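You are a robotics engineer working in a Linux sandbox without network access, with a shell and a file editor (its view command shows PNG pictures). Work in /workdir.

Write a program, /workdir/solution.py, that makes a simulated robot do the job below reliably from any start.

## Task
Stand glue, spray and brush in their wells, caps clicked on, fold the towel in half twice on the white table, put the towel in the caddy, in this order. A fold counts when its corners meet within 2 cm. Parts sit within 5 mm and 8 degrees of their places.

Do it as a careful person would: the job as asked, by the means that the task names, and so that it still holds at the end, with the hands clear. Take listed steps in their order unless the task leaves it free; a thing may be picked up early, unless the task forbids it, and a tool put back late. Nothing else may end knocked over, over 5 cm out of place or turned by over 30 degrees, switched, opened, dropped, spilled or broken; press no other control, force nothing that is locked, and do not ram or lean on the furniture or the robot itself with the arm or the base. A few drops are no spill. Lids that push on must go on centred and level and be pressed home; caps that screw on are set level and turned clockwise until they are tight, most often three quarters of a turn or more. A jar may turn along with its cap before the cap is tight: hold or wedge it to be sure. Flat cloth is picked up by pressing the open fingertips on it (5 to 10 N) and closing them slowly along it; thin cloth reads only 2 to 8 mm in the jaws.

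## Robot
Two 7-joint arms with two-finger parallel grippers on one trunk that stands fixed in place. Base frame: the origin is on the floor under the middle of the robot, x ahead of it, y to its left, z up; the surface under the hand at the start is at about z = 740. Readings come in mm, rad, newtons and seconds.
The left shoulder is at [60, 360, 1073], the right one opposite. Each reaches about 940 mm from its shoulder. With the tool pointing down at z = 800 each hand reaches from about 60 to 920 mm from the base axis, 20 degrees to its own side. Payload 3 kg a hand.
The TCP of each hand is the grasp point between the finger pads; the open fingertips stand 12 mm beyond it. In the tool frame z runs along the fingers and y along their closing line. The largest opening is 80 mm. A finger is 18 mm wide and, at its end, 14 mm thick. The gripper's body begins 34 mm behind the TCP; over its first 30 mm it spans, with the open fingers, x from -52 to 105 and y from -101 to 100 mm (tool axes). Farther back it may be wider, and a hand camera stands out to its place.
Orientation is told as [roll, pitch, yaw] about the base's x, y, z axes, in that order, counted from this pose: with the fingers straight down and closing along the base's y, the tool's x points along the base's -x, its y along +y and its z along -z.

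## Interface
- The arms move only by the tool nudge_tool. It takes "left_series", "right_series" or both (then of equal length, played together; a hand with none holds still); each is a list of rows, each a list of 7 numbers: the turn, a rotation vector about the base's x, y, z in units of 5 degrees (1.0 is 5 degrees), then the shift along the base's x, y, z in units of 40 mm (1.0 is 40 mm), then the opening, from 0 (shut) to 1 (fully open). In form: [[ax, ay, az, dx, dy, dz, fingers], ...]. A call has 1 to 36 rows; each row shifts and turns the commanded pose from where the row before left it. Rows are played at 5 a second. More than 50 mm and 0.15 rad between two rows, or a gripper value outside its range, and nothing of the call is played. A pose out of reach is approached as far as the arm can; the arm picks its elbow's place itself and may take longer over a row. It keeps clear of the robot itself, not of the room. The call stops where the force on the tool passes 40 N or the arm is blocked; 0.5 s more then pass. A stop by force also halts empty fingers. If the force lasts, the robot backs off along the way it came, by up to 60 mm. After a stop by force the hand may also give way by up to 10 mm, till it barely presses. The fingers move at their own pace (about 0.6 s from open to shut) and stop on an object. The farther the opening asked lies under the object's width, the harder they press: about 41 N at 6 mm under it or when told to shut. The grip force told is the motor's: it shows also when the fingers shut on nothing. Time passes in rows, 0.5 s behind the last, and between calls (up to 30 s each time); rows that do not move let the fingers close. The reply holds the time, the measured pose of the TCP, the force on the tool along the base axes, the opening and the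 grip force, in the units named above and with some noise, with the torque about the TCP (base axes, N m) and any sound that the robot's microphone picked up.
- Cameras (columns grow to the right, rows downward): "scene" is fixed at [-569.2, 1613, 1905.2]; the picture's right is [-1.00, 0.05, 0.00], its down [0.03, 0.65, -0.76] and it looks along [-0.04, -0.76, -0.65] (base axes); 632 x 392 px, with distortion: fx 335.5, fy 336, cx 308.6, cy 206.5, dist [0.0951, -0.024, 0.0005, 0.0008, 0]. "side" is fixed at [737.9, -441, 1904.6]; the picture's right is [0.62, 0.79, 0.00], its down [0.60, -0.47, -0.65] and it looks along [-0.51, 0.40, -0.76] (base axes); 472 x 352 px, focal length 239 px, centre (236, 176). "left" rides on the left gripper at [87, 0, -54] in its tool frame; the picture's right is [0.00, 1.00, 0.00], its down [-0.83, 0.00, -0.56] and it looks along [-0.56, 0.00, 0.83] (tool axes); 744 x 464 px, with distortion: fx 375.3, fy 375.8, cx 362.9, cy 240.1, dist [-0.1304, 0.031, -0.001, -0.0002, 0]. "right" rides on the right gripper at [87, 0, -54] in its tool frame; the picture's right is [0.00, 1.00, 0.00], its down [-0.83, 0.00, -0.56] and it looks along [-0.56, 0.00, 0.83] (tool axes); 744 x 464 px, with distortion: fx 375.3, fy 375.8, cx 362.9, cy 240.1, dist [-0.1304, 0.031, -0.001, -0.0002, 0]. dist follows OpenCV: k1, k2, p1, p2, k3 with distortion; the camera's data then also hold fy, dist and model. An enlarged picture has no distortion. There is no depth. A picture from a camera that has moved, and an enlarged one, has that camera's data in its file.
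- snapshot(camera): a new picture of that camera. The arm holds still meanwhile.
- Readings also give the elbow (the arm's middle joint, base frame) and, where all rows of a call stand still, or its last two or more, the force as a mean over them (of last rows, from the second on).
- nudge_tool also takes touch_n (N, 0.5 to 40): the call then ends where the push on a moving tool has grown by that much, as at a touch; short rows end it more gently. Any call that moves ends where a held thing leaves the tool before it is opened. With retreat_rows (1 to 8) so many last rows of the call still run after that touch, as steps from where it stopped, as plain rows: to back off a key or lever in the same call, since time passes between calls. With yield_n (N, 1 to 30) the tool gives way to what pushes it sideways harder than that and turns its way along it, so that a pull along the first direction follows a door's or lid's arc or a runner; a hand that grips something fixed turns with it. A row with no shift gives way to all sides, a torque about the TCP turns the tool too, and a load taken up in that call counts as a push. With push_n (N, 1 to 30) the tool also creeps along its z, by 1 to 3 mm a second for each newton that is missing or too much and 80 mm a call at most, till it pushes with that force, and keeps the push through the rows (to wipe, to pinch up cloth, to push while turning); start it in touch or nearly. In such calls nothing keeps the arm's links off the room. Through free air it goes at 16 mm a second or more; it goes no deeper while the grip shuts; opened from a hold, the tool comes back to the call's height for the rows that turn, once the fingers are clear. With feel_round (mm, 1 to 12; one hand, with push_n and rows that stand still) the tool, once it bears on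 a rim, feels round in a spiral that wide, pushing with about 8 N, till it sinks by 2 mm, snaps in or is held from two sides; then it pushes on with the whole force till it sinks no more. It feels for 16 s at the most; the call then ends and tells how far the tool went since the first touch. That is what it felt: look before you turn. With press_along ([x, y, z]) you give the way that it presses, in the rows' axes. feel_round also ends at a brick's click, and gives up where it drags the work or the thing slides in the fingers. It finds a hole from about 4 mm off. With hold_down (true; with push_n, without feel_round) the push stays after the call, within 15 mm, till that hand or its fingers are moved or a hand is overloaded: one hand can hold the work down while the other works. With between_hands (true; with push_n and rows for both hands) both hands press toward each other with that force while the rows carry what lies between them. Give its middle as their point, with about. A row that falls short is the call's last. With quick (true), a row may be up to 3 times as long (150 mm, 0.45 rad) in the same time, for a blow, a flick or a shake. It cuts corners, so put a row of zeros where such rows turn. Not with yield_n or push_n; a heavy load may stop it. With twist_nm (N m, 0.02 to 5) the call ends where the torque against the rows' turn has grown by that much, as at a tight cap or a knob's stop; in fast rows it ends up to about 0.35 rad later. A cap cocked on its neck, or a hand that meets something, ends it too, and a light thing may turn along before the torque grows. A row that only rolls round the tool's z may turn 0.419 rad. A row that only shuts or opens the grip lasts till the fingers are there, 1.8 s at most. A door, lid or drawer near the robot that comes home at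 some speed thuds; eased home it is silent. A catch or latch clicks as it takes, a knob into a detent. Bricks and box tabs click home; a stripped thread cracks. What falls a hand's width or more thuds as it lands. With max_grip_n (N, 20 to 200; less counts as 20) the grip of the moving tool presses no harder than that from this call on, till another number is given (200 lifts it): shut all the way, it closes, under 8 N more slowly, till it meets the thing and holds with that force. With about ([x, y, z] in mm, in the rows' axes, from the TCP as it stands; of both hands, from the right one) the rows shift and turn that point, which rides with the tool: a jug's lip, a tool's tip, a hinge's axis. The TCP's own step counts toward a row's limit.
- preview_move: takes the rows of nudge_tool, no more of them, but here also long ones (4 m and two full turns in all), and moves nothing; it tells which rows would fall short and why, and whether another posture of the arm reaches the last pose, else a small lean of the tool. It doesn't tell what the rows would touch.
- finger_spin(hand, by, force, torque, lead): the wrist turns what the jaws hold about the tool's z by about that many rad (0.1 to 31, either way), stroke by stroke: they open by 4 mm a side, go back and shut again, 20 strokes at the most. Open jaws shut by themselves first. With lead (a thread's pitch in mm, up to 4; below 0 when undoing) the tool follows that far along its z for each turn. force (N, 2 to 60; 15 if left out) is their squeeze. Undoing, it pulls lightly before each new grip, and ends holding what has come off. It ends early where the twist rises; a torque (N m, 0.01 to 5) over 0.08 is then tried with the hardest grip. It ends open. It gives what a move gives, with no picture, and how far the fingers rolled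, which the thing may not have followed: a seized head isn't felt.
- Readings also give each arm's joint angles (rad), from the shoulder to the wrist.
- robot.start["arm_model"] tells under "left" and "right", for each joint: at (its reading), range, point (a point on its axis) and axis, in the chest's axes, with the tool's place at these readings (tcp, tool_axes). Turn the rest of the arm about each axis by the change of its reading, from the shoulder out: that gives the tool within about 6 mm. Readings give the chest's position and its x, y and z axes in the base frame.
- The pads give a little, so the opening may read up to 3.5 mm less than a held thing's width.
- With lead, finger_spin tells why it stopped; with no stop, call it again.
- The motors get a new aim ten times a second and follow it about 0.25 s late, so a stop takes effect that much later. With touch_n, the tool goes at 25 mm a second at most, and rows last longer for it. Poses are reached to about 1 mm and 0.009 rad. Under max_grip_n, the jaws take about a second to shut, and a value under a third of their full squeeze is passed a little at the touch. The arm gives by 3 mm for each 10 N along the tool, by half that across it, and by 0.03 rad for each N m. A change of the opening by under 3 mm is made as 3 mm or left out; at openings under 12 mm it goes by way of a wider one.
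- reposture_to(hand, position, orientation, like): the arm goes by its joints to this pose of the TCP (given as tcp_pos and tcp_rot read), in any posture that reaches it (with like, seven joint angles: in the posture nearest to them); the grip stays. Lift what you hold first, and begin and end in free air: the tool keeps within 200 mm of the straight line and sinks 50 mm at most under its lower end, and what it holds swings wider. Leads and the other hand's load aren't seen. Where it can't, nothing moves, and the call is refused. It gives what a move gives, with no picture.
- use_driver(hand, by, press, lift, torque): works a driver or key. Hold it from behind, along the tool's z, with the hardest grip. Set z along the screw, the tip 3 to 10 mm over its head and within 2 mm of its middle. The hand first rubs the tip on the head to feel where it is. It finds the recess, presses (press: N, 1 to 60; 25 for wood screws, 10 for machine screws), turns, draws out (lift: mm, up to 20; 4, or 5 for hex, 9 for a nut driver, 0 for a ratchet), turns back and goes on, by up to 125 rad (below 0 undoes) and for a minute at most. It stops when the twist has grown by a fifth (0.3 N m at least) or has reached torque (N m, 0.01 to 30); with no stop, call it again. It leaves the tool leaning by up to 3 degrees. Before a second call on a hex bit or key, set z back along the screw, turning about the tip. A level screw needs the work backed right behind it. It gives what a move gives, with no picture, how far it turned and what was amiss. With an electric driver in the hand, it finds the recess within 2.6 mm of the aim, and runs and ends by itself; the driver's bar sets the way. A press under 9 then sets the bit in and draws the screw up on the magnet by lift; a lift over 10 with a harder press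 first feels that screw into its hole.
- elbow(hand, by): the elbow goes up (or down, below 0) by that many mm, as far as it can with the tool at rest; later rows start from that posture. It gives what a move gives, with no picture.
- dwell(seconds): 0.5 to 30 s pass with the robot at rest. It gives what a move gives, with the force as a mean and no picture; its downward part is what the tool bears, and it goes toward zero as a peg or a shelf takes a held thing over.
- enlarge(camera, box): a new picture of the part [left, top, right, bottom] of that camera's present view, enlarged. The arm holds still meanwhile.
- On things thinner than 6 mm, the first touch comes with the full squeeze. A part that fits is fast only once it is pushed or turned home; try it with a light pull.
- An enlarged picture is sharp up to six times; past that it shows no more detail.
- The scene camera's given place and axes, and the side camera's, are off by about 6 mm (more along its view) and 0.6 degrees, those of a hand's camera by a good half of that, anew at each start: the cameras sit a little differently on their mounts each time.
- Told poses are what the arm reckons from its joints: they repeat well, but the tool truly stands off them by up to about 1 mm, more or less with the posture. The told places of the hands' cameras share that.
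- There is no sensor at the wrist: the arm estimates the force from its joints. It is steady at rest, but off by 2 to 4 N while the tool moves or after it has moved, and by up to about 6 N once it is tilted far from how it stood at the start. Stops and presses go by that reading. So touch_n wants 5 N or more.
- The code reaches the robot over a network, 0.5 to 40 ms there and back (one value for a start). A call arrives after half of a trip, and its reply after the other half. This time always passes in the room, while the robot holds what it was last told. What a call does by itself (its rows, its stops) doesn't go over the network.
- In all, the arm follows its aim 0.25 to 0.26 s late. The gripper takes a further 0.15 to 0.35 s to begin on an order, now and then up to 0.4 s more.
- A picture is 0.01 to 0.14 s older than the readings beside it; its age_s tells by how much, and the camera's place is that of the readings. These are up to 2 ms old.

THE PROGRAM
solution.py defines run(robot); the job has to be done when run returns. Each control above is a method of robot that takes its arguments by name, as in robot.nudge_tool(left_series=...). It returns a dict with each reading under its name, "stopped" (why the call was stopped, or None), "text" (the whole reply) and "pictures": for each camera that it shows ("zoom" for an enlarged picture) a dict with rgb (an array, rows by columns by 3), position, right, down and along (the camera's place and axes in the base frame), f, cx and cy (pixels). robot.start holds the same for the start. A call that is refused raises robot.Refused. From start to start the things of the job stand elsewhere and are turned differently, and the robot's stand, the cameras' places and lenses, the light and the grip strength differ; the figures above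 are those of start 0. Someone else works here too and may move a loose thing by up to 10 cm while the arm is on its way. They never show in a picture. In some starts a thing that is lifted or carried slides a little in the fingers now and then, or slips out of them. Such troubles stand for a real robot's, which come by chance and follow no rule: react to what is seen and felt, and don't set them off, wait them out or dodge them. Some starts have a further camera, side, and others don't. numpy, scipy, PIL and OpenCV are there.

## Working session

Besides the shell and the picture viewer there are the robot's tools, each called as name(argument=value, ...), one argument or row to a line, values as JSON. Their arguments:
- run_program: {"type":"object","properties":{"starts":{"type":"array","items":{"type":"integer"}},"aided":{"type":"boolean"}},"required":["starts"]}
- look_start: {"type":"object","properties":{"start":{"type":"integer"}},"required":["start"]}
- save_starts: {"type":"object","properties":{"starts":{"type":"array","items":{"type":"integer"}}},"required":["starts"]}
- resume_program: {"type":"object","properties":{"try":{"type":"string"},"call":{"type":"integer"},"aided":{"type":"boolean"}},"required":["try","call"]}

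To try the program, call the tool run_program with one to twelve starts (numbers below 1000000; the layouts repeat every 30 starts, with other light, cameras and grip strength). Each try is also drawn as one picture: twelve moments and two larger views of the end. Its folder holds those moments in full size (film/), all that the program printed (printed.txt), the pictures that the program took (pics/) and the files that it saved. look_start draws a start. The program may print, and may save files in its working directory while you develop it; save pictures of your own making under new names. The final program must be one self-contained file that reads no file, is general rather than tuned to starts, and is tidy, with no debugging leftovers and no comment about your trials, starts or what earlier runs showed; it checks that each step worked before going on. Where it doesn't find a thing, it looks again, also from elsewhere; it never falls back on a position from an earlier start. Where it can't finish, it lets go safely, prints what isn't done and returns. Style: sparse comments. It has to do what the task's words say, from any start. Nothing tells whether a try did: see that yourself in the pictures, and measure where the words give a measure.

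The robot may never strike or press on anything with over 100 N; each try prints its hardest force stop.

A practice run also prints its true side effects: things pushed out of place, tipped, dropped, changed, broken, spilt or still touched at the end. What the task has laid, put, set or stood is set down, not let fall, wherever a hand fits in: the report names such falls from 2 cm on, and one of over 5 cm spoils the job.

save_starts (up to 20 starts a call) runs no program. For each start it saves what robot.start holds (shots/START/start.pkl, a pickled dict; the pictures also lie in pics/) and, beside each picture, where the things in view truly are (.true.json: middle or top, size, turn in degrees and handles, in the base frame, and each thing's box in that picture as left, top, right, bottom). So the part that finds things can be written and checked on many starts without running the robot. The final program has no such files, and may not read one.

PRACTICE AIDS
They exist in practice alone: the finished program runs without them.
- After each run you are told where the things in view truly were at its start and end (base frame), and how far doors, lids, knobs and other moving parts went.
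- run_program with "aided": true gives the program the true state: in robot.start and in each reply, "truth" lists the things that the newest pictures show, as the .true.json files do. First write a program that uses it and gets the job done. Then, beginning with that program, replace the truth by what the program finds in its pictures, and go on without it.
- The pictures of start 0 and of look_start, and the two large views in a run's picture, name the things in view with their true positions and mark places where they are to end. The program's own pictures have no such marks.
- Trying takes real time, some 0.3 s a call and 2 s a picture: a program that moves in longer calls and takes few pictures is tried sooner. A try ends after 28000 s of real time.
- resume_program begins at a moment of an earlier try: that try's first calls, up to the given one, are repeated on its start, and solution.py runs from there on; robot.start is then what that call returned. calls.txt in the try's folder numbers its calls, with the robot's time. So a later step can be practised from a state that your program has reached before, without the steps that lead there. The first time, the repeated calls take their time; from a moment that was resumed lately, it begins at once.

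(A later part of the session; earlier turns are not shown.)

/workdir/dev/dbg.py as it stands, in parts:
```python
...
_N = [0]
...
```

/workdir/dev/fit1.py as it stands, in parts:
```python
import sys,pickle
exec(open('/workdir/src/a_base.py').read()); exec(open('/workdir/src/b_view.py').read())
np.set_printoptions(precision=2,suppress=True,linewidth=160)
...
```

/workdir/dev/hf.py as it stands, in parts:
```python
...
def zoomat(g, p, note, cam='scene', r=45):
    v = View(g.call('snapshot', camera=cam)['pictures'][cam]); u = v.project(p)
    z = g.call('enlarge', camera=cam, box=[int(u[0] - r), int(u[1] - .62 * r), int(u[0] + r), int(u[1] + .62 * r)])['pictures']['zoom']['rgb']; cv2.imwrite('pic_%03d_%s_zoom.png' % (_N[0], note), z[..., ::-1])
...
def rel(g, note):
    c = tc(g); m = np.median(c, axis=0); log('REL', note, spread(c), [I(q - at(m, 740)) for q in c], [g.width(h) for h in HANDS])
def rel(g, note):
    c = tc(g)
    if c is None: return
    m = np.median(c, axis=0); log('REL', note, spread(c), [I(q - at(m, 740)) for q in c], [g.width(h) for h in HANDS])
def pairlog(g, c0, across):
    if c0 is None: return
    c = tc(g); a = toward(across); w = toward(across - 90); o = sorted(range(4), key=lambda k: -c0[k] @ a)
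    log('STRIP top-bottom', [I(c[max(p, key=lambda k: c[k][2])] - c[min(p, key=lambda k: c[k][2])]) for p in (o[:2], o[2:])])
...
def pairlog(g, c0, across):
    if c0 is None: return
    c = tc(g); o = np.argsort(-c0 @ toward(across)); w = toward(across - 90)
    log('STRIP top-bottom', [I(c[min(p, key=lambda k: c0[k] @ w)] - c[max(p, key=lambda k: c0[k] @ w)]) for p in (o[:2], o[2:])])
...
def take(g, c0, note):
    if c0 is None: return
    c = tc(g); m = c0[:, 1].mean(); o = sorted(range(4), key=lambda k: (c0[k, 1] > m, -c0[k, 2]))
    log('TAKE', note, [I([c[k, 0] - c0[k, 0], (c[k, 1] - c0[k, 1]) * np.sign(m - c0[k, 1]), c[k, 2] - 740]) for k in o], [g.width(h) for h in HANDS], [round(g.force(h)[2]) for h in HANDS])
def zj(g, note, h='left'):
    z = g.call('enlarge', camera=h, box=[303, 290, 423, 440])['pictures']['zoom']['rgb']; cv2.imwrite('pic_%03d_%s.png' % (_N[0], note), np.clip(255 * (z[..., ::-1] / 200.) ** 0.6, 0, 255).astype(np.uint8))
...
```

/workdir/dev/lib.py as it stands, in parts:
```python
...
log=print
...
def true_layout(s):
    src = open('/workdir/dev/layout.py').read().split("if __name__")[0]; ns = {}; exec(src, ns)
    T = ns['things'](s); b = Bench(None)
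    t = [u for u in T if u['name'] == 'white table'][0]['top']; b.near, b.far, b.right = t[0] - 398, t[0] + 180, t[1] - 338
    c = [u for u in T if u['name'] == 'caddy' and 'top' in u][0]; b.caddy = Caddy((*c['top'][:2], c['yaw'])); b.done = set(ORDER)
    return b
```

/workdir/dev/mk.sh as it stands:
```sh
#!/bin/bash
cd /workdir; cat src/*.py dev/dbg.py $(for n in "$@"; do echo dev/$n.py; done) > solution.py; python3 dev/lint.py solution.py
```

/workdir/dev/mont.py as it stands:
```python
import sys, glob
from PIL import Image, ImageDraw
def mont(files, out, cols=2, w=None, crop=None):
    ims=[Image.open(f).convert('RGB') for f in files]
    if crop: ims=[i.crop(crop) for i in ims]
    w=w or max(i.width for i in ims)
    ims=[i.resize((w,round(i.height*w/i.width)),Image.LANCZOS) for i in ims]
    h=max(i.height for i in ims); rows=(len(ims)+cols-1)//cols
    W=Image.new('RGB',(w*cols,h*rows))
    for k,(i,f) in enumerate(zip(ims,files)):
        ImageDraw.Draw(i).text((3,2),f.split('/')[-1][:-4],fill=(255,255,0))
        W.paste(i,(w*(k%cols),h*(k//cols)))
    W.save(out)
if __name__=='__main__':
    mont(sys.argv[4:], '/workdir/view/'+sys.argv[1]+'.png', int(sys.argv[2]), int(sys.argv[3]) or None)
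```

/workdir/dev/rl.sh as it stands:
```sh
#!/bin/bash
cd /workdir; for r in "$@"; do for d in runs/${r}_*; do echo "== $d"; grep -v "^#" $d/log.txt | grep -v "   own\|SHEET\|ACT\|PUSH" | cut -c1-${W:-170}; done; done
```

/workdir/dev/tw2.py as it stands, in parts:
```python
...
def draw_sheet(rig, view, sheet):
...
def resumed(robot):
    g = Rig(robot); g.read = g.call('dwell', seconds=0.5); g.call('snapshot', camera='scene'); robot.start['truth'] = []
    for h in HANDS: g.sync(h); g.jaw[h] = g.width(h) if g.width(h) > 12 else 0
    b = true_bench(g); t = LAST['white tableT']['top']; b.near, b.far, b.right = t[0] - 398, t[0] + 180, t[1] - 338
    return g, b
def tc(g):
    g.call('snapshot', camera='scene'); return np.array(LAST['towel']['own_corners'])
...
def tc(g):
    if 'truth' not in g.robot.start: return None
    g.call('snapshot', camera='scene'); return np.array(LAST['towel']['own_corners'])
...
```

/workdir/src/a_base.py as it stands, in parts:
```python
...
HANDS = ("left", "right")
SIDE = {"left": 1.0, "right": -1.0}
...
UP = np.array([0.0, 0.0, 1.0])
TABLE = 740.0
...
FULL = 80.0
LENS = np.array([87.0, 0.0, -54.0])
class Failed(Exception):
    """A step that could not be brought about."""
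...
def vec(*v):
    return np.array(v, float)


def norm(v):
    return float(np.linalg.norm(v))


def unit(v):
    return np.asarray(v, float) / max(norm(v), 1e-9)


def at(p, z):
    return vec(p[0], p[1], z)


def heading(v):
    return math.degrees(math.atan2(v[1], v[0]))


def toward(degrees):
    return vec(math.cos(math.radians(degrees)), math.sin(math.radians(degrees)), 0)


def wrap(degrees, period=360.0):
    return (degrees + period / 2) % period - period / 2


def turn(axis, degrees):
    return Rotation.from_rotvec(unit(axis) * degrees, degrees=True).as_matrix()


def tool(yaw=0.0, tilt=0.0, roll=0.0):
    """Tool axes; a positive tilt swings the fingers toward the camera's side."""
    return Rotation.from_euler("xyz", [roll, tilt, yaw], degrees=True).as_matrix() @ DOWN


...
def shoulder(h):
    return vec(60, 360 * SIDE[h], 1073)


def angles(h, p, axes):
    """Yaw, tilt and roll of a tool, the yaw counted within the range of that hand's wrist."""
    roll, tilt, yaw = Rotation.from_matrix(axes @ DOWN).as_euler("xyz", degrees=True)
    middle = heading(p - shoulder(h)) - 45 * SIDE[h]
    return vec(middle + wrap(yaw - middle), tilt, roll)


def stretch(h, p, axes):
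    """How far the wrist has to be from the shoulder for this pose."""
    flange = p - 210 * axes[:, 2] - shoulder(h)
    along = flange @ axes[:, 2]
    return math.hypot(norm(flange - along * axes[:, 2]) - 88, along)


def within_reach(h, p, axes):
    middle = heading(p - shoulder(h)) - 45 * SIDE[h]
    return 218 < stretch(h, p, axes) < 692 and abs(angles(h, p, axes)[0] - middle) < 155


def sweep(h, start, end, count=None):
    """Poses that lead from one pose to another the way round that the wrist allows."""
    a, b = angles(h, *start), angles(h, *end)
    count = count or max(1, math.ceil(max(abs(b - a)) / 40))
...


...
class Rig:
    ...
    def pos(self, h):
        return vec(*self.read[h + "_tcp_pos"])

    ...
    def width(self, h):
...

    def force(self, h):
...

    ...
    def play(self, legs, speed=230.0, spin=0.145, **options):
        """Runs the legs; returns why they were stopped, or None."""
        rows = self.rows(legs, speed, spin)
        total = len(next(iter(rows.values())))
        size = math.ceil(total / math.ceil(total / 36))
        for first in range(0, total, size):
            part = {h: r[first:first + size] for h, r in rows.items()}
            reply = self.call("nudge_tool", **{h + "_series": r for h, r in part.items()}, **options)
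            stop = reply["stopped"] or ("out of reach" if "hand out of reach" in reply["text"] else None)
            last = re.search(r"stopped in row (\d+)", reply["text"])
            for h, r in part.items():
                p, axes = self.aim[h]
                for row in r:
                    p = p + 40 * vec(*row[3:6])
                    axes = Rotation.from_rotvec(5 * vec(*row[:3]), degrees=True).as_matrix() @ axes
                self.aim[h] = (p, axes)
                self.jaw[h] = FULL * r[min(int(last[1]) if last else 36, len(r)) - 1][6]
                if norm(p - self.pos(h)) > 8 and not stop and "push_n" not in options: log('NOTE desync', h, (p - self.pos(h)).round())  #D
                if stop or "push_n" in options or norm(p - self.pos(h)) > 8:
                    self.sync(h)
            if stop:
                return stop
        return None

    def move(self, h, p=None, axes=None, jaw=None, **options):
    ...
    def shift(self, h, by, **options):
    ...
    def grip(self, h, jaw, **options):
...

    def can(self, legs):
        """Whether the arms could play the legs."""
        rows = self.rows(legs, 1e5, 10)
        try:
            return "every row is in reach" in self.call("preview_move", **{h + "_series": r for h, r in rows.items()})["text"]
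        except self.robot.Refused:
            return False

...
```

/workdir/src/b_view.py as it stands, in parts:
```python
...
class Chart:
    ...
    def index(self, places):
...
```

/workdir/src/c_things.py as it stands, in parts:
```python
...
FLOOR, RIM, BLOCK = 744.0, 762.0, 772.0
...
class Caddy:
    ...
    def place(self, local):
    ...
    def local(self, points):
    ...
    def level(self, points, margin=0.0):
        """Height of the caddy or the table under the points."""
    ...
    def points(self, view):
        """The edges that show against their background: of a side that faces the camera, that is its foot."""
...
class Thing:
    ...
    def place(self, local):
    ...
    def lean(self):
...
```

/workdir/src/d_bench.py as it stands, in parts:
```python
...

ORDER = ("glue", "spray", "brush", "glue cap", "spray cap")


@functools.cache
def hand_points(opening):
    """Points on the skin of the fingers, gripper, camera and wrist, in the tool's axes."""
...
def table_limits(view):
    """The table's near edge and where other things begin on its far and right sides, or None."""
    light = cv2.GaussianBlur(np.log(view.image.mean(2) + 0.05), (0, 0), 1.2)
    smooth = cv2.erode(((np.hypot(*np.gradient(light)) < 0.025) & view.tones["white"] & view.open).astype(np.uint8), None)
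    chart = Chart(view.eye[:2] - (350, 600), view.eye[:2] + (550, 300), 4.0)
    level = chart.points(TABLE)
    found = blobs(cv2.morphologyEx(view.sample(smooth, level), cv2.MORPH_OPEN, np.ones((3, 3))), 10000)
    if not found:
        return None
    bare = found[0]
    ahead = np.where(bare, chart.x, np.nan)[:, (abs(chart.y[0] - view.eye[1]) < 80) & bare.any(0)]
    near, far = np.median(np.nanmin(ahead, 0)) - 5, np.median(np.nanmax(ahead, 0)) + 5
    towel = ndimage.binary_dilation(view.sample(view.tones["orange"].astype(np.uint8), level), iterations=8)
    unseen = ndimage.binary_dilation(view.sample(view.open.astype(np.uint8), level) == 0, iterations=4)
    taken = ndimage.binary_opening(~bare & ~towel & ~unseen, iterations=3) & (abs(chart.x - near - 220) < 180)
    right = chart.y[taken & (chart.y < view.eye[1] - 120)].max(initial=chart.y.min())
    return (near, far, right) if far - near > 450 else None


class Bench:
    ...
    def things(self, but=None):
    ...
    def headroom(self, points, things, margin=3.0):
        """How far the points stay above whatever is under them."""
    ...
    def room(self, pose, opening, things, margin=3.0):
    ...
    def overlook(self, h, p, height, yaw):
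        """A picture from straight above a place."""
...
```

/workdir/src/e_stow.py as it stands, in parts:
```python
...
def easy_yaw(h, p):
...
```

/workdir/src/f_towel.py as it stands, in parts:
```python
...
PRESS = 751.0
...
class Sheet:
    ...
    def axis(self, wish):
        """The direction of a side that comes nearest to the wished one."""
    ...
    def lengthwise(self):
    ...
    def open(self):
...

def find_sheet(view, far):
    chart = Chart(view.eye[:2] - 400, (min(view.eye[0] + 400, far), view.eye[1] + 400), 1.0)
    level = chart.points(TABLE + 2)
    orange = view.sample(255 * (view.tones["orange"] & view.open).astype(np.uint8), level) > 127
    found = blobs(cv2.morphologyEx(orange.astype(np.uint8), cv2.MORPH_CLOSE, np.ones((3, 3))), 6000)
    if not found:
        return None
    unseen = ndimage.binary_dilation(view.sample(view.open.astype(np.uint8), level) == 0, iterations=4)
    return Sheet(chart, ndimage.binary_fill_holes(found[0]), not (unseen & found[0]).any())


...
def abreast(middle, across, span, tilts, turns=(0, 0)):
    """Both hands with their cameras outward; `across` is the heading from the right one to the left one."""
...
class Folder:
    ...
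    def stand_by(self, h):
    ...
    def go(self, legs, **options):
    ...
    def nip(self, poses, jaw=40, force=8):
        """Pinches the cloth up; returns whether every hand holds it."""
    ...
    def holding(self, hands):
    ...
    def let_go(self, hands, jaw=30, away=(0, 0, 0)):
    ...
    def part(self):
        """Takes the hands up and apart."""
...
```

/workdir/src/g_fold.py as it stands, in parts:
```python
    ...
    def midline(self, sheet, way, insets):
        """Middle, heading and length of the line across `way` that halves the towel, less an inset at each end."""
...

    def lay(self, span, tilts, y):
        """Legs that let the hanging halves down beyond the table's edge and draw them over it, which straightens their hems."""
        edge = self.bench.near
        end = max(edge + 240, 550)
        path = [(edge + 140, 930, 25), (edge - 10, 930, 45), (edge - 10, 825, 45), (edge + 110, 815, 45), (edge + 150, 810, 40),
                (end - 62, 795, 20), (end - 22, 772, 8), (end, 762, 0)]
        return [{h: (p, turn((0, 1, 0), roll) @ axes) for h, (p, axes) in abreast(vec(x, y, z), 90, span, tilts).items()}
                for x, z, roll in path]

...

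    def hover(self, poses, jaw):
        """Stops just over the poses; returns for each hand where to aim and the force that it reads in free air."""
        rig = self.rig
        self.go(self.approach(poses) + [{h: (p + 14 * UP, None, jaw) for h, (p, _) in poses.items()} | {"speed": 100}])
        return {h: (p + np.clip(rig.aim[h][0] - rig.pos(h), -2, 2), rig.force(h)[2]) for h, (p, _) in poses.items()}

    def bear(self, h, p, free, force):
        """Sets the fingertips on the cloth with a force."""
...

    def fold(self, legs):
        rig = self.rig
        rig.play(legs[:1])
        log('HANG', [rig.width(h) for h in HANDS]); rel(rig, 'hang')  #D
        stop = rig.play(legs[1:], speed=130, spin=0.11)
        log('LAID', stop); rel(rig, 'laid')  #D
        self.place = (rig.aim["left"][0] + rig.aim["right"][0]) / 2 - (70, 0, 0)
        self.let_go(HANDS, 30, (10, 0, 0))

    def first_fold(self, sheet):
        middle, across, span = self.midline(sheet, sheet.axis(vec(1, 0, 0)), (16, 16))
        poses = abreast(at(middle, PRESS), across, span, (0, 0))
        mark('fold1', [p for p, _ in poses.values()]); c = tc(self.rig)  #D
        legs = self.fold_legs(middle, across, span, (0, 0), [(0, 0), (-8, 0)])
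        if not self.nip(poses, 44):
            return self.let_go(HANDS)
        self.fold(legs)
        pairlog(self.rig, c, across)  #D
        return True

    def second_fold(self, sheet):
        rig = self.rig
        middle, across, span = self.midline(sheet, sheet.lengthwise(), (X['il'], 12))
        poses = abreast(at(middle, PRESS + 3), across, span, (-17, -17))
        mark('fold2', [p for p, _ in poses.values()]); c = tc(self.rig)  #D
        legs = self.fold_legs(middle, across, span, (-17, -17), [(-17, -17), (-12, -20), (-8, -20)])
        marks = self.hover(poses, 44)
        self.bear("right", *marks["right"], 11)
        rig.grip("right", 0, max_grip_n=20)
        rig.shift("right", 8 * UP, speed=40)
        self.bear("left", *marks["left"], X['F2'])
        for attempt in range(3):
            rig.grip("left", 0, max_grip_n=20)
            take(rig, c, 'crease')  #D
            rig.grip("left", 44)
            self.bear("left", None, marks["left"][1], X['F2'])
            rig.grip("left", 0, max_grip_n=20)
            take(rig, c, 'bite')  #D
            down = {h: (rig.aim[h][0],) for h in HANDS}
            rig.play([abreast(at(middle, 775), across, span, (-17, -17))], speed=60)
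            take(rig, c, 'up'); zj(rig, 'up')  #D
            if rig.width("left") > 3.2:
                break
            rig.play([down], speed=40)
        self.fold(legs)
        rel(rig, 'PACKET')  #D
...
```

```bash
cd /workdir && python3 - <<'EOF'
s=open('src/a_base.py').read()
s=s.replace('''                if norm(p - self.pos(h)) > 8 and not stop and "push_n" not in options: log('NOTE desync', h, (p - self.pos(h)).round())  #D
                if stop or "push_n" in options or norm(p - self.pos(h)) > 8:
''','''                astray = norm(p - self.pos(h)) > 8 + 0.5 * norm(self.force(h))
                if astray and not stop and "push_n" not in options: log('NOTE desync', h, (p - self.pos(h)).round())  #D
                if stop or astray or "push_n" in options:
''')
s=s.replace('''    def can(self, legs):
        """Whether the arms could play the legs."""
        rows = self.rows(legs, 1e5, 10)
''','''    def can(self, legs, stride=1e4):
        """Whether the arms could play the legs; short strides tell it more surely."""
        rows = self.rows(legs, 5 * stride, stride / 300)
''')
open('src/a_base.py','w').write(s)
s=open('src/f_towel.py').read()
s=s.replace('''def find_sheet(view, far):''','''def find_sheet(view, far, z=TABLE + 2):''').replace("level = chart.points(TABLE + 2)","level = chart.points(z)")
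open('src/f_towel.py','w').write(s)

s=open('src/g_fold.py').read()
a=s.index('    def lay('); b=s.index('    def hover(')
s=s[:a]+'''    def lay(self, span, tilts, y, rolls=(25, 45)):
        """Legs that let the hanging halves down beyond the table's edge and draw them over it, which straightens their hems."""
        edge = self.bench.near
        end = max(edge + 240, 550)
        path = [(edge + 140, 930, 0.5), (edge - 10, 930, 1), (edge - 10, 825, 1), (edge + 110, 815, 1), (edge + 150, 810, 0.9),
                (end - 62, 795, 0.45), (end - 22, 772, 0.2), (end, 762, 0)]
        return [{h: (p, turn((0, 1, 0), part * roll) @ axes)
                 for roll, (h, (p, axes)) in zip(rolls, abreast(vec(x, y, z), 90, span, tilts).items())} for x, z, part in path]

    def lane_fits(self, legs):
        """Whether the left hand, and the cloth's side beside it, pass the caddy."""
        poses = [leg["left"] for leg in legs]
        between = [pose for a, b in zip(poses, poses[1:]) for pose in sweep("left", a, b, 3)]
        side = np.linspace(at(poses[1][0], PRESS), at(poses[-1][0], PRESS), 14) + (20, 18, 0)
        return (self.bench.caddy.level(side, 18).max() == TABLE
                and all(self.bench.room(pose, 30, self.bench.things(), 12) > 5 for pose in between))

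    def lane(self, *lay):
        return next((y for y in np.arange(70 - lay[0] / 2, -400, -10) if self.lane_fits(self.lay(*lay[:2], y, *lay[2:]))), -400)

    def fold(self, middle, across, span, lean):
        """Lifts the towel by its midline, turns it parallel to the table's edge and lays it down; tells if both hands kept it."""
        rig = self.rig
        top, over = at(middle, 930), vec(480, self.lane(span, lean), 930)
        self.go([abreast(top, across, span, lean) | {"speed": 110}]
                + [abreast(top + f * (over - top), across + f * (90 - across), span, lean)
                   for f in np.linspace(0, 1, 2 + int(abs(across - 90) / 16))[1:]], speed=130, spin=0.11)
        log('HANG', [rig.width(h) for h in HANDS]); rel(rig, 'hang')  #D
        kept = self.holding(HANDS)
        options = [(tilts, rolls) for rolls in ((25, 45), (45, 45), (5, 50)) for tilts in (lean, (lean[0] / 2, 1.2 * lean[1]), (-20, lean[1]))]
        lays = (self.lay(span, tilts, self.lane(span, tilts, rolls), rolls) for tilts, rolls in options)
        legs = next((legs for legs in lays if rig.can(legs, 40)), None) or self.lay(span, lean, over[1])
        log('  lane', round(legs[0]['left'][0][1] - span / 2), [angles(h, *legs[1][h]).round().tolist() for h in HANDS])  #D
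        stop = rig.play(legs, speed=130, spin=0.11) if kept else True
        if stop:
            rig.play(legs[4:], speed=130, spin=0.11)
        log('LAID', stop); rel(rig, 'laid')  #D
        kept = self.holding(HANDS)
        self.place = (rig.aim["left"][0] + rig.aim["right"][0]) / 2 - (70, 0, 0)
        self.let_go(HANDS, 30, (10, 0, 0))
        return kept

'''+s[b:s.index('    def fold(self, legs)')]+'''    def first_fold(self, sheet):
        middle, across, span = self.midline(sheet, sheet.axis(vec(1, 0, 0)), (16, 16))
        poses = abreast(at(middle, PRESS), across, span, (0, 0))
        mark('fold1', [p for p, _ in poses.values()]); c = tc(self.rig)  #D
        if not self.nip(poses, 44):
            return self.let_go(HANDS)
        kept = self.fold(middle, across, span, (0, 0))
        pairlog(self.rig, c, across)  #D
        return kept

    def second_fold(self, sheet):
        rig = self.rig
        middle, across, span = self.midline(sheet, sheet.lengthwise(), (X['il'], 12))
        poses = abreast(at(middle, PRESS + 3), across, span, X['lean'])
        mark('fold2', [p for p, _ in poses.values()]); c = tc(self.rig)  #D
        marks = self.hover(poses, 44)
        self.bear("right", *marks["right"], 11)
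        rig.grip("right", 0, max_grip_n=20)
        rig.shift("right", X['lift'] * UP, speed=40)
        self.bear("left", *marks["left"], X['F2'])
        for attempt in range(4):
            rig.grip("left", 0, max_grip_n=20)
            take(rig, c, 'bite')  #D
            down = {h: (rig.aim[h][0],) for h in HANDS}
            if attempt >= X['pre']:
                rig.play([abreast(at(middle, 775), across, span, X['lean'])], speed=60)
                take(rig, c, 'up'); zj(rig, 'up')  #D
                if 3.2 < rig.width("left") < 8 or attempt == 3:
                    break
                rig.play([down], speed=40)
            rig.grip("left", 44)
            self.bear("left", None, marks["left"][1], X['F2'])
        kept = self.fold(middle, across, span, X['lean'])
        rel(rig, 'PACKET')  #D
        return kept
'''
open('src/g_fold.py','w').write(s)
EOF
cat > src/h_carry.py <<'EOF'


# ---------------------------------------------------------------- bringing the folded towel into the tray

NIP = 89.0
# Ways in from the caddy's -x side: x, y of the packet's middle and the heading of its closed corner, in the caddy's axes.
ENTRIES = {
    "corner": [(-208, -218, 45), (0, -12, 45)],
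    "side": [(-250, -15, 0), (5, -15, 0), (0, -3, -45)],
    "front": [(0, -250, 90), (0, -120, 85), (0, -14, 45)],
    "curve": [(-215, 45, -60), (-170, 1, -30), (-110, -15, 0), (5, -15, 0), (0, -3, -45)],
}


def steps(track):
    """A track of (x, y, heading) in steps of at most 25 mm and 8 degrees."""
    parts = [np.linspace(a, b, 2 + int(max(norm((b - a)[:2]) / 25, abs(b[2] - a[2]) / 8)))[1:] for a, b in zip(track, track[1:])]
    return np.vstack([track[:1], *parts])


def square(state, half=81.0):
    return np.array([at(state, TABLE) + half * 2 ** 0.5 * toward(state[2] + a) for a in range(0, 360, 90)])


class Carrier:
    """Moves the twice-folded towel without hanging it up, which would part its corners."""

    def __init__(self, folder):
        self.folder, self.bench, self.rig = folder, folder.bench, folder.rig
        self.state = vec(*folder.place[:2], -45)

    def clear_for(self, h):
        self.folder.part()
        if h == "left":
            self.folder.stand_by("right")
        else:
            self.folder.stand_by("left")

    def look(self):
        """Finds the packet anew, keeping track of its closed corner."""
        for height in (330, 430, 560):
            p = at(self.state, TABLE + height)
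            h = "left" if p[1] > -20 else "right"
            self.clear_for(h)
            yaws = heading(p - shoulder(h)) - SIDE[h] * vec(0, 45, 90, 135)
            yaw = min(yaws, key=lambda yaw: abs(stretch(h, p - tool(yaw, 25) @ LENS, tool(yaw, 25)) - 480))
            view = self.bench.overlook(h, p, height, yaw)
            sheet = find_sheet(view, self.bench.far + 60, min(self.bench.caddy.level(p), FLOOR) + 5)
            if sheet:
                middle = sheet.box.mean(0)
                self.state = vec(*middle[:2], self.state[2] + wrap(heading(sheet.box[0] - sheet.box[1]) + 45 - self.state[2], 90))
                if sheet.whole:
                    draw_sheet(self.rig, view, sheet); log('STATE', self.state.round(), 'local', self.bench.caddy.local(middle)[:2].round(), round(wrap(self.state[2] - self.bench.caddy.pose[2]))); rel(self.rig, 'look')  #D
                    return sheet
        raise Failed("the folded towel was not found")

    def free(self, h, pose, opening):
        skin = hand_points(opening)
        body = pose[0] + skin[skin[:, 2] < -12] @ pose[1].T
        return (within_reach(h, *pose) and stretch(h, *pose) < 672 and self.bench.headroom(body, self.bench.things(), 3) > 2)

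    def prefix(self, h, poses, opening):
        """How many of the poses the hand can go through."""
        yaws = [angles(h, *pose)[0] for pose in poses]
        return next((k for k, pose in enumerate(poses)
                     if abs(yaws[k] - yaws[max(k - 1, 0)]) > 90 or not self.free(h, pose, opening)), len(poses))

    # ------------------------------------------------------------ sliding under two fingertips

    def way_to(self, goal):
        """A track on the table that keeps the packet off the caddy."""
        caddy, start = self.bench.caddy, self.state
        goal = vec(*goal[:2], start[2] + wrap(goal[2] - start[2]))
        track = np.linspace(start, goal, 12)
        for state in track[1:-1]:
            away = unit(at(state, 0) - caddy.place((0, 30, 0)))[:2]
            while caddy.level(np.vstack([np.linspace(a, b, 6) for a, b in zip(square(state), np.roll(square(state), 1, 0))]), 14).max() > TABLE:
                state[:2] += 4 * away
        return steps(track)

    def slide(self, track):
        """Slides the packet as far along the track as one hold allows."""
        rig, z = self.rig, min(self.bench.caddy.level(at(track[0], 0)), FLOOR) + 18
        options = []
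        for h, yaw, tilt in itertools.product(HANDS, range(0, 360, 30), (0, 15, 28)):
            poses = [(at(state, z - 0.02 * tilt), tool(yaw + state[2] - track[0, 2], tilt)) for state in track]
            count = self.prefix(h, poses, FULL)
            if count > 1:
                strain = max(abs(stretch(h, *pose) - 470) / 200 + abs(angles(h, *pose)[0] - easy_yaw(h, pose[0])) / 150 for pose in poses[:count])
                options.append((3 * count / len(track) + 2 * (count == len(track)) - tilt / 30 - strain / 3, h, poses[:count]))
        for _, h, poses in sorted(options, key=lambda option: -option[0])[:12]:
            self.clear_for(h)
            if rig.can(self.folder.approach({h: poses[0]}) + [{h: pose} for pose in poses[::2] + poses[-1:]]):
                log('SLIDE', h, len(poses), len(track), angles(h, *poses[0]).round(), angles(h, *poses[-1]).round())  #D
                mark = self.folder.hover({h: poses[0]}, FULL)[h]
                self.folder.bear(h, *mark, 8)
                offset = rig.aim[h][0] - poses[0][0]
                rig.play([{h: (p + offset, axes)} for p, axes in poses[1:]], speed=130)
                rig.move(h, at(rig.aim[h][0], 890), speed=150)
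                self.state = track[len(poses) - 1].copy()
                return
        raise Failed("the folded towel is out of reach")

    # ------------------------------------------------------------ drawing it over the rim

    def draw_poses(self, track, side, tilt):
        """The left hand on the packet's closed corner: nipping, along the track, and setting down."""
        def pose(state, z):
            return at(state, z) + NIP * toward(state[2]), tool(state[2] - 90 * side, tilt)

        return [pose(track[0], PRESS + 5), *(pose(state, 800) for state in track[1:]), pose(track[-1], FLOOR + 18)]

    def entries(self):
        """The ways into the tray that the hand can follow, the best first."""
        bench, caddy, found = self.bench, self.bench.caddy, []
        for (name, way), mirror in itertools.product(ENTRIES.items(), (1, -1)):
            track = steps(np.array([(*caddy.place((mirror * x, y, 0))[:2], caddy.pose[2] + 90 + mirror * (a - 90)) for x, y, a in way]))
            approach = self.way_to(track[0])
            corners = np.vstack([square(state)[:, 0] for state in np.vstack([approach, track])])
            beyond = max(bench.near - corners.min(), 0) + 3 * max(corners.max() - bench.far + 10, 0)
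            length = np.linalg.norm(np.diff(approach[:, :2], axis=0), axis=1).sum()
            for tilt, side in itertools.product((0, 12, 24), (1, -1)):
                poses = self.draw_poses(track, side, tilt)
                if self.prefix("left", poses, 52) == len(poses):
                    found.append((length + 8 * beyond + 10 * tilt + X['cost'][name], name, track, side, tilt))
                    break
        log('ENTRIES', [(round(f[0]), f[1], *f[3:]) for f in sorted(found, key=lambda entry: entry[0])[:4]])  #D
        return [entry[2:] for entry in sorted(found, key=lambda entry: entry[0])]

    def draw_in(self, track, side, tilt):
        rig, h = self.rig, "left"
        start = self.state + (0, 0, track[0, 2] - self.state[2] - wrap(track[0, 2] - self.state[2]))
        track = track + np.clip(np.linspace(1, -1, len(track)), 0, 1)[:, None] * (start - track[0])
        poses = self.draw_poses(track, side, tilt)
        self.clear_for(h)
        self.folder.bear(h, *self.folder.hover({h: poses[0]}, 52)[h], 11)
        rig.grip(h, 0, max_grip_n=40)
        rel(rig, 'nipped')  #D
        rig.move(h, at(poses[0][0], 795) + 8 * toward(start[2]), speed=80, max_grip_n=200)
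        if X.get('film'):  #D
            for k in range(1, len(poses) - 1, 4): rig.play([{h: pose} for pose in poses[k:min(k + 4, len(poses) - 1)]], speed=125); rel(rig, 'drag%d' % k); zoomat(rig, rig.pos(h) - (0, 0, 40) - 80 * toward(track[k, 2]), 'drag')  #D
        else:  #D
            rig.play([{h: pose} for pose in poses[1:-1]], speed=125)
        rel(rig, 'dragged')  #D
        end = poses[-1][0] + 5 * toward(track[-1, 2])
        rig.move(h, end + 10 * UP, speed=50)
        self.folder.bear(h, end, rig.force(h)[2], 7)
        rig.grip(h, 48)
        rig.move(h, at(end, 890), speed=120)
        self.state = track[-1].copy()

    def run(self):
        self.look()
        track, side, tilt = self.entries()[0]
        for _ in range(5):
            if norm((self.state - track[0])[:2]) < 15 and abs(wrap(self.state[2] - track[0, 2])) < 12:
                break
            self.slide(self.way_to(track[0]))
            self.look()
        log('STAGED at call', _N[0])  #D
        self.draw_in(track, side, tilt)
        self.look()
EOF
cat >> dev/hf.py <<'EOF'
X.update(F2=12, il=38, lift=18, pre=0, lean=(-19, -19), cost=dict(corner=0, side=100, front=100, curve=200))
EOF
grep -n "def easy_yaw" -A6 src/e_stow.py
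cat > dev/t3.py <<'EOF'
exec(open('/workdir/dev/lib.py').read())
exec(open('/workdir/src/e_stow.py').read()); exec(open('/workdir/src/f_towel.py').read()+open('/workdir/src/g_fold.py').read()); exec(open('/workdir/src/h_carry.py').read())
X=dict(cost=dict(corner=0, side=100, front=100, curve=200))
for s in range(30):
    t0=time.time(); b=true_layout(s); f=Folder(b); y=f.lane(110,(-19,-19)); f.place=vec(max(b.near+240,550)-70,y,0)
    print(s,'lane',round(f.lane(283,(0,0))),round(y),end=' '); c=Carrier(f); e=c.entries()
    if time.time()-t0>3: print('   slow',round(time.time()-t0,1))
EOF
python3 dev/t3.py
```

```text
18:def easy_yaw(h, p):
19-    return heading(p - shoulder(h)) - 20 * SIDE[h]
20-
21-
22-def strain(h, p, axes):
23-    """How awkward a pose is for the wrist."""
24-    yaw, tilt, _ = angles(h, p, axes)
0 lane -182 -95 ENTRIES [(254, 'corner', 1, 0), (385, 'front', 1, 24), (385, 'front', -1, 24), (501, 'corner', -1, 0)]
1 lane -152 -135 ENTRIES [(318, 'side', 1, 0), (376, 'curve', 1, 0), (812, 'corner', 1, 0), (1724, 'front', -1, 24)]
2 lane -272 -215 ENTRIES [(597, 'curve', 1, 0), (841, 'side', 1, 0), (1725, 'corner', -1, 0), (2071, 'side', -1, 0)]
3 lane -262 -235 ENTRIES [(201, 'corner', 1, 0), (375, 'front', 1, 24), (375, 'front', -1, 24), (501, 'side', -1, 0)]
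4 lane -282 -225 ENTRIES [(322, 'curve', 1, 0), (328, 'side', 1, 0), (929, 'side', 1, 0), (1031, 'curve', -1, 0)]
5 lane -72 5 ENTRIES [(462, 'side', 1, 0), (505, 'curve', 1, 0), (1759, 'corner', -1, 24), (1851, 'side', 1, 0)]
6 lane -192 -195 ENTRIES [(174, 'side', 1, 0), (288, 'curve', 1, 0), (1010, 'curve', 1, 0), (1389, 'side', 1, 0)]
7 lane -152 -95 ENTRIES [(580, 'curve', 1, 0), (777, 'side', 1, 0), (907, 'corner', -1, 0), (1171, 'front', -1, 24)]
8 lane -272 -185 ENTRIES [(174, 'corner', -1, 0), (479, 'front', -1, 24), (871, 'curve', 1, 0), (1050, 'side', 1, 0)]
9 lane -72 -35 ENTRIES [(153, 'side', 1, 0), (210, 'corner', -1, 0), (315, 'curve', 1, 0), (980, 'side', 1, 0)]
10 lane -132 -65 ENTRIES [(1102, 'corner', 1, 0), (1290, 'curve', 1, 0), (1429, 'side', 1, 0), (1451, 'curve', 1, 0)]
11 lane -142 -135 ENTRIES [(147, 'corner', 1, 0), (454, 'side', -1, 0), (455, 'front', 1, 24), (455, 'front', -1, 24)]
12 lane -192 -145 ENTRIES [(767, 'curve', 1, 0), (1025, 'side', 1, 0), (1140, 'side', -1, 0), (1382, 'curve', -1, 0)]
13 lane -102 -15 ENTRIES [(990, 'front', 1, 24), (2529, 'corner', 1, 24)]
14 lane -142 -75 ENTRIES [(175, 'side', 1, 0), (252, 'curve', 1, 0), (954, 'curve', 1, 0), (3333, 'side', 1, 0)]
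15 lane -212 -125 ENTRIES [(160, 'corner', -1, 0), (430, 'front', 1, 24), (430, 'front', -1, 24), (1007, 'curve', 1, 0)]
16 lane -212 -215 ENTRIES [(142, 'corner', 1, 0), (450, 'front', 1, 24), (450, 'front', -1, 24), (450, 'side', -1, 0)]
17 lane -262 -205 ENTRIES [(1108, 'curve', -1, 12), (1222, 'front', -1, 24), (1298, 'side', 1, 0), (1365, 'corner', 1, 0)]
18 lane -242 -185 ENTRIES [(142, 'side', 1, 0), (248, 'curve', 1, 0), (1486, 'curve', 1, 0), (1976, 'side', 1, 0)]
19 lane -122 -65 ENTRIES [(1124, 'curve', 1, 0), (1338, 'corner', 1, 0), (1463, 'side', 1, 0), (1531, 'front', -1, 24)]
20 lane -152 -85 ENTRIES [(710, 'corner', -1, 0), (1167, 'front', -1, 24), (2037, 'curve', 1, 24), (2069, 'corner', -1, 24)]
21 lane -242 -185 ENTRIES [(511, 'curve', 1, 0), (772, 'side', 1, 0), (1634, 'side', -1, 0), (1903, 'corner', -1, 0)]
22 lane -92 -45 ENTRIES [(224, 'side', 1, 0), (305, 'curve', 1, 0), (1082, 'curve', 1, 0), (1350, 'side', 1, 0)]
23 lane -112 -55 ENTRIES [(516, 'side', 1, 0), (559, 'curve', 1, 0), (812, 'corner', -1, 0), (1164, 'front', -1, 24)]
24 lane -232 -235 ENTRIES [(113, 'corner', 1, 0), (427, 'side', -1, 0), (478, 'front', 1, 24), (478, 'front', -1, 24)]
25 lane -162 -105 ENTRIES [(216, 'side', 1, 0), (302, 'curve', 1, 0), (744, 'side', -1, 0), (1049, 'curve', -1, 0)]
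26 lane -162 -95 ENTRIES [(115, 'side', 1, 0), (305, 'curve', 1, 0), (1087, 'corner', 1, 0), (1280, 'corner', -1, 0)]
27 lane -232 -175 ENTRIES [(346, 'side', 1, 0), (396, 'curve', 1, 0), (997, 'curve', 1, 0), (1034, 'side', 1, 0)]
28 lane -182 -115 ENTRIES [(565, 'curve', 1, 0), (1011, 'corner', 1, 0), (1091, 'side', 1, 0), (1408, 'side', 1, 0)]
29 lane -242 -195 ENTRIES [(567, 'curve', 1, 0), (1396, 'corner', 1, 0), (1432, 'side', 1, 0), (1526, 'side', 1, 0)]
```

```bash
cd /workdir && python3 - <<'EOF'
s=open('src/h_carry.py').read()
s=s.replace('''class Carrier:''','''def eased(h, p, yaw):
    """A pose that leans toward or away from the shoulder just as far as the reach asks."""
    across = np.cross(at(p - shoulder(h), 0), UP)
    poses = ((p, turn(across, lean) @ tool(yaw)) for lean in sorted(range(-24, 31, 2), key=abs))
    return next((pose for pose in poses if 240 < stretch(h, *pose) < 660), (p, tool(yaw)))


class Carrier:''')
s=s.replace('''        def pose(state, z):
            return at(state, z) + NIP * toward(state[2]), tool(state[2] - 90 * side, tilt)

        return [pose(track[0], PRESS + 5), *(pose(state, 800) for state in track[1:]), pose(track[-1], FLOOR + 18)]
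''','''        def hold(state, z):
            return at(state, z) + NIP * toward(state[2]), state[2] - 90 * side

        p, yaw = hold(track[0], PRESS + 5)
        return [(p, tool(yaw, tilt)), *(eased("left", *hold(state, 800)) for state in track[1:]), eased("left", *hold(track[-1], FLOOR + 18))]
''')
s=s.replace('''            beyond = max(bench.near - corners.min(), 0) + 3 * max(corners.max() - bench.far + 10, 0)
''','''            beyond = np.maximum([bench.near - corners.min(), 3 * (corners.max() - bench.far - 15), track[0, 1] - caddy.pose[1] - 40], 0).sum()
''')
s=s.replace('''        end = poses[-1][0] + 5 * toward(track[-1, 2])
        rig.move(h, end + 10 * UP, speed=50)
        self.folder.bear(h, end, rig.force(h)[2], 7)
''','''        end = poses[-1][0] + 5 * toward(track[-1, 2])
        rig.move(h, end + 10 * UP, poses[-1][1], speed=50)
        self.folder.bear(h, end, rig.force(h)[2], 7)
''')
open('src/h_carry.py','w').write(s)
s=open('src/d_bench.py').read()
s=s.replace("return (near, far, right) if far - near > 450 else None","return (near, min(far, near + DEPTH), right) if far - near > 450 else None")
s=s.replace('''"spray cap")

''','''"spray cap")
DEPTH = 580.0  # of the strip of table that is used

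''',1)
open('src/d_bench.py','w').write(s)
EOF
python3 dev/t3.py | cut -c1-100 | egrep "^(2|7|10|12|13|17|19|20|21|28|29) "
cat > dev/e53.py <<'EOF'
def main(robot):
    g, b = resumed(robot); f = Folder(b); c0 = tc(g); f.place = c0.mean(0); X['film'] = 1
    b.loose = {}; b.done = set(ORDER)
    s = f.look(420)
    if s.area > .8:
        if not f.first_fold(s): return
        s = f.look(420); log('STRIP at call', _N[0])
    if not f.second_fold(s): return
    log('PACKET at call', _N[0])
    Carrier(f).run()
EOF
bash dev/mk.sh tw2 hf e53
```

```text
2 lane -272 -215 ENTRIES [(597, 'curve', 1, 0), (841, 'side', 1, 0), (2227, 'curve', -1, 0), (2271, 
7 lane -152 -95 ENTRIES [(536, 'side', 1, 0), (580, 'curve', 1, 0), (1588, 'corner', -1, 0), (2045, 
10 lane -132 -65 ENTRIES [(851, 'curve', 1, 0), (1290, 'curve', 1, 0), (1402, 'side', 1, 0), (1438, 
12 lane -192 -145 ENTRIES [(767, 'curve', 1, 0), (1025, 'side', 1, 0), (1792, 'curve', -1, 0), (2237
13 lane -102 -15 ENTRIES [(55, 'corner', 1, 0), (353, 'side', -1, 0), (488, 'curve', -1, 0)]
17 lane -262 -205 ENTRIES [(756, 'curve', -1, 12), (1531, 'curve', 1, 0), (1901, 'side', 1, 0), (331
19 lane -122 -65 ENTRIES [(616, 'curve', 1, 0), (1341, 'side', 1, 0), (1547, 'curve', 1, 0), (1842, 
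20 lane -152 -85 ENTRIES [(601, 'side', 1, 0), (646, 'curve', 1, 0), (2246, 'corner', -1, 0)]
21 lane -242 -185 ENTRIES [(511, 'curve', 1, 0), (772, 'side', 1, 0), (2269, 'corner', 1, 12), (2383
28 lane -182 -115 ENTRIES [(565, 'curve', 1, 0), (808, 'side', 1, 0), (2020, 'curve', 1, 0), (2223, 
29 lane -242 -195 ENTRIES [(567, 'curve', 1, 0), (832, 'side', 1, 0), (1864, 'curve', 1, 0), (2160, 
NO ATTR held setter 915
```

resume_program(
  try="093_start22",
  call=331,
  aided=true,
)

```text
start 22: the program ran to its end; ended at 530 s after 85 calls; force stops 0; side effects: none; picture: runs/106_start22/film.png
truly, at the start (base frame, mm): glue stick middle [559.0, 316.0, 786.0], turned 84.0 degrees; bed spray middle [546.0, 195.0, 792.0], turned 84.0 degrees; nozzle brush middle [669.0, 242.0, 752.0], turned 174.0 degrees; glue cap middle [606.0, 189.0, 757.0], turned 84.0 degrees; spray cap middle [618.0, 310.0, 760.0], turned 84.0 degrees; towel middle [452.0, -137.0, 764.0], its own corners [[407.0, -148.0, 746.0], [473.0, -219.0, 754.0], [385.0, -176.0, 741.0], [451.0, -22.0, 741.0]], 18% lying open; white table top [646.0, -183.0, 740.0], turned -90.0 degrees; caddy top [607.0, 249.0, 744.0], turned 84.0 degrees; winder leaflet middle [935.0, -293.0, 873.0], turned -90.0 degrees; caddy middle [577.0, 252.0, 756.0], turned 84.0 degrees; fan carrier middle [636.0, 639.0, 764.0], turned 0.0 degrees; box leaflet middle [935.0, 157.0, 873.0], turned -90.0 degrees
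truly, at the end (base frame, mm): glue stick middle [457.0, 195.0, 786.0], turned 83.0 degrees; bed spray middle [465.0, 264.0, 792.0], turned 84.0 degrees; nozzle brush middle [473.0, 333.0, 795.0], turned -20.0 degrees; glue cap middle [457.0, 195.0, 822.0], turned 85.0 degrees; spray cap middle [465.0, 264.0, 830.0], turned 84.0 degrees; towel middle [627.0, 265.0, 753.0], its own corners [[567.0, 183.0, 754.0], [573.0, 176.0, 748.0], [572.0, 178.0, 747.0], [570.0, 184.0, 745.0]], 22% lying open; white table top [646.0, -183.0, 740.0], turned -90.0 degrees; caddy top [607.0, 249.0, 744.0], turned 84.0 degrees; caddy middle [577.0, 252.0, 756.0], turned 84.0 degrees; folded teal t-shirt middle [461.0, -641.0, 771.0], turned -89.0 degrees; folded teal t-shirt middle [469.0, -637.0, 750.0], turned -91.0 degrees; box leaflet middle [935.0, 157.0, 873.0], turned -90.0 degrees; teal t-shirt middle [750.0, -652.0, 775.0], its own corners (two of the hem, then the upper outer ends) [[774.0, -712.0, 741.0], [727.0, -662.0, 741.0], [760.0, -545.0, 741.0], [789.0, -628.0, 741.0]], the middle of its top edge [772.0, -636.0, 816.0], 17% lying open
```

```bash
cd /workdir && bash dev/rl.sh 106 | grep -v "LAID None\|laid\|NIP"; python3 dev/mont.py a 5 360 runs/106_*/pic_*.png runs/106_*/top_*.jpg
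```

```text
== runs/106_start22
TAKE bite [[7, 15, 9], [7, 16, 1], [4, 25, 3], [3, 25, 1]] [4.6, 4.2] [12, 1]
TAKE up [[7, 16, 9], [6, 16, 1], [2, 29, 3], [2, 28, 1]] [4.2, 4.2] [0, 0]
HANG [3.8, 4.2]
REL hang spread 25 / 26 [[-22, 1, 41], [-1, -4, 29], [1, 1, 28], [3, -1, 41]] [3.8, 4.2]
  lane -43 [[-82.0, -17.0, -26.0], [76.0, -13.0, 47.0]]
REL PACKET spread 30 / 30 [[2, 2, 13], [-6, -2, 2], [-2, 6, 1], [20, -14, 1]] [30.0, 30.0]
PACKET at call 27
STATE [492. -30. -44.] local [-289.   85.] -128
REL look spread 30 / 30 [[2, 2, 13], [-6, -2, 2], [-2, 6, 1], [20, -14, 1]] [80.2, 80.2]
ENTRIES [(207, 'side', 1, 0), (285, 'curve', 1, 0), (1516, 'corner', -1, 0), (2391, 'side', 1, 0)]
SLIDE left 23 23 [-150.    0.    0.] [-22.   0.   0.]
STATE [594.  -5.  83.] local [-254.  -14.] -1
REL look spread 30 / 30 [[0, 2, 14], [6, -2, 2], [-3, -4, 1], [0, 26, 1]] [80.2, 80.2]
STAGED at call 46
REL nipped spread 29 / 29 [[0, 2, 14], [8, -2, 2], [-2, -4, 1], [0, 26, 1]] [4.2, 80.2]
REL drag1 spread 29 / 29 [[0, 4, 16], [4, -4, 3], [-4, -4, 1], [0, 24, 1]] [4.2, 80.2]
REL drag5 spread 27 / 36 [[1, 6, 45], [7, -6, 25], [-3, -8, 24], [-1, 20, 11]] [4.2, 80.2]
REL drag9 spread 12 / 18 [[2, 8, 19], [6, -2, 7], [-2, -2, 6], [-6, 2, 5]] [4.2, 80.2]
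REL drag13 spread 12 / 16 [[2, 5, 19], [5, -4, 7], [-2, -2, 6], [-5, 2, 5]] [4.2, 80.2]
REL drag17 spread 11 / 14 [[1, 4, 18], [4, -4, 7], [-1, -2, 6], [-4, 2, 5]] [4.2, 80.2]
REL dragged spread 11 / 14 [[1, 4, 18], [4, -4, 7], [-1, -2, 6], [-4, 2, 5]] [4.2, 80.2]
STATE [633. 266.  52.] local [ 20. -25.] -32
REL look spread 9 / 11 [[-4, 2, 14], [2, -4, 8], [1, -2, 7], [-1, 4, 5]] [80.2, 80.2]
```

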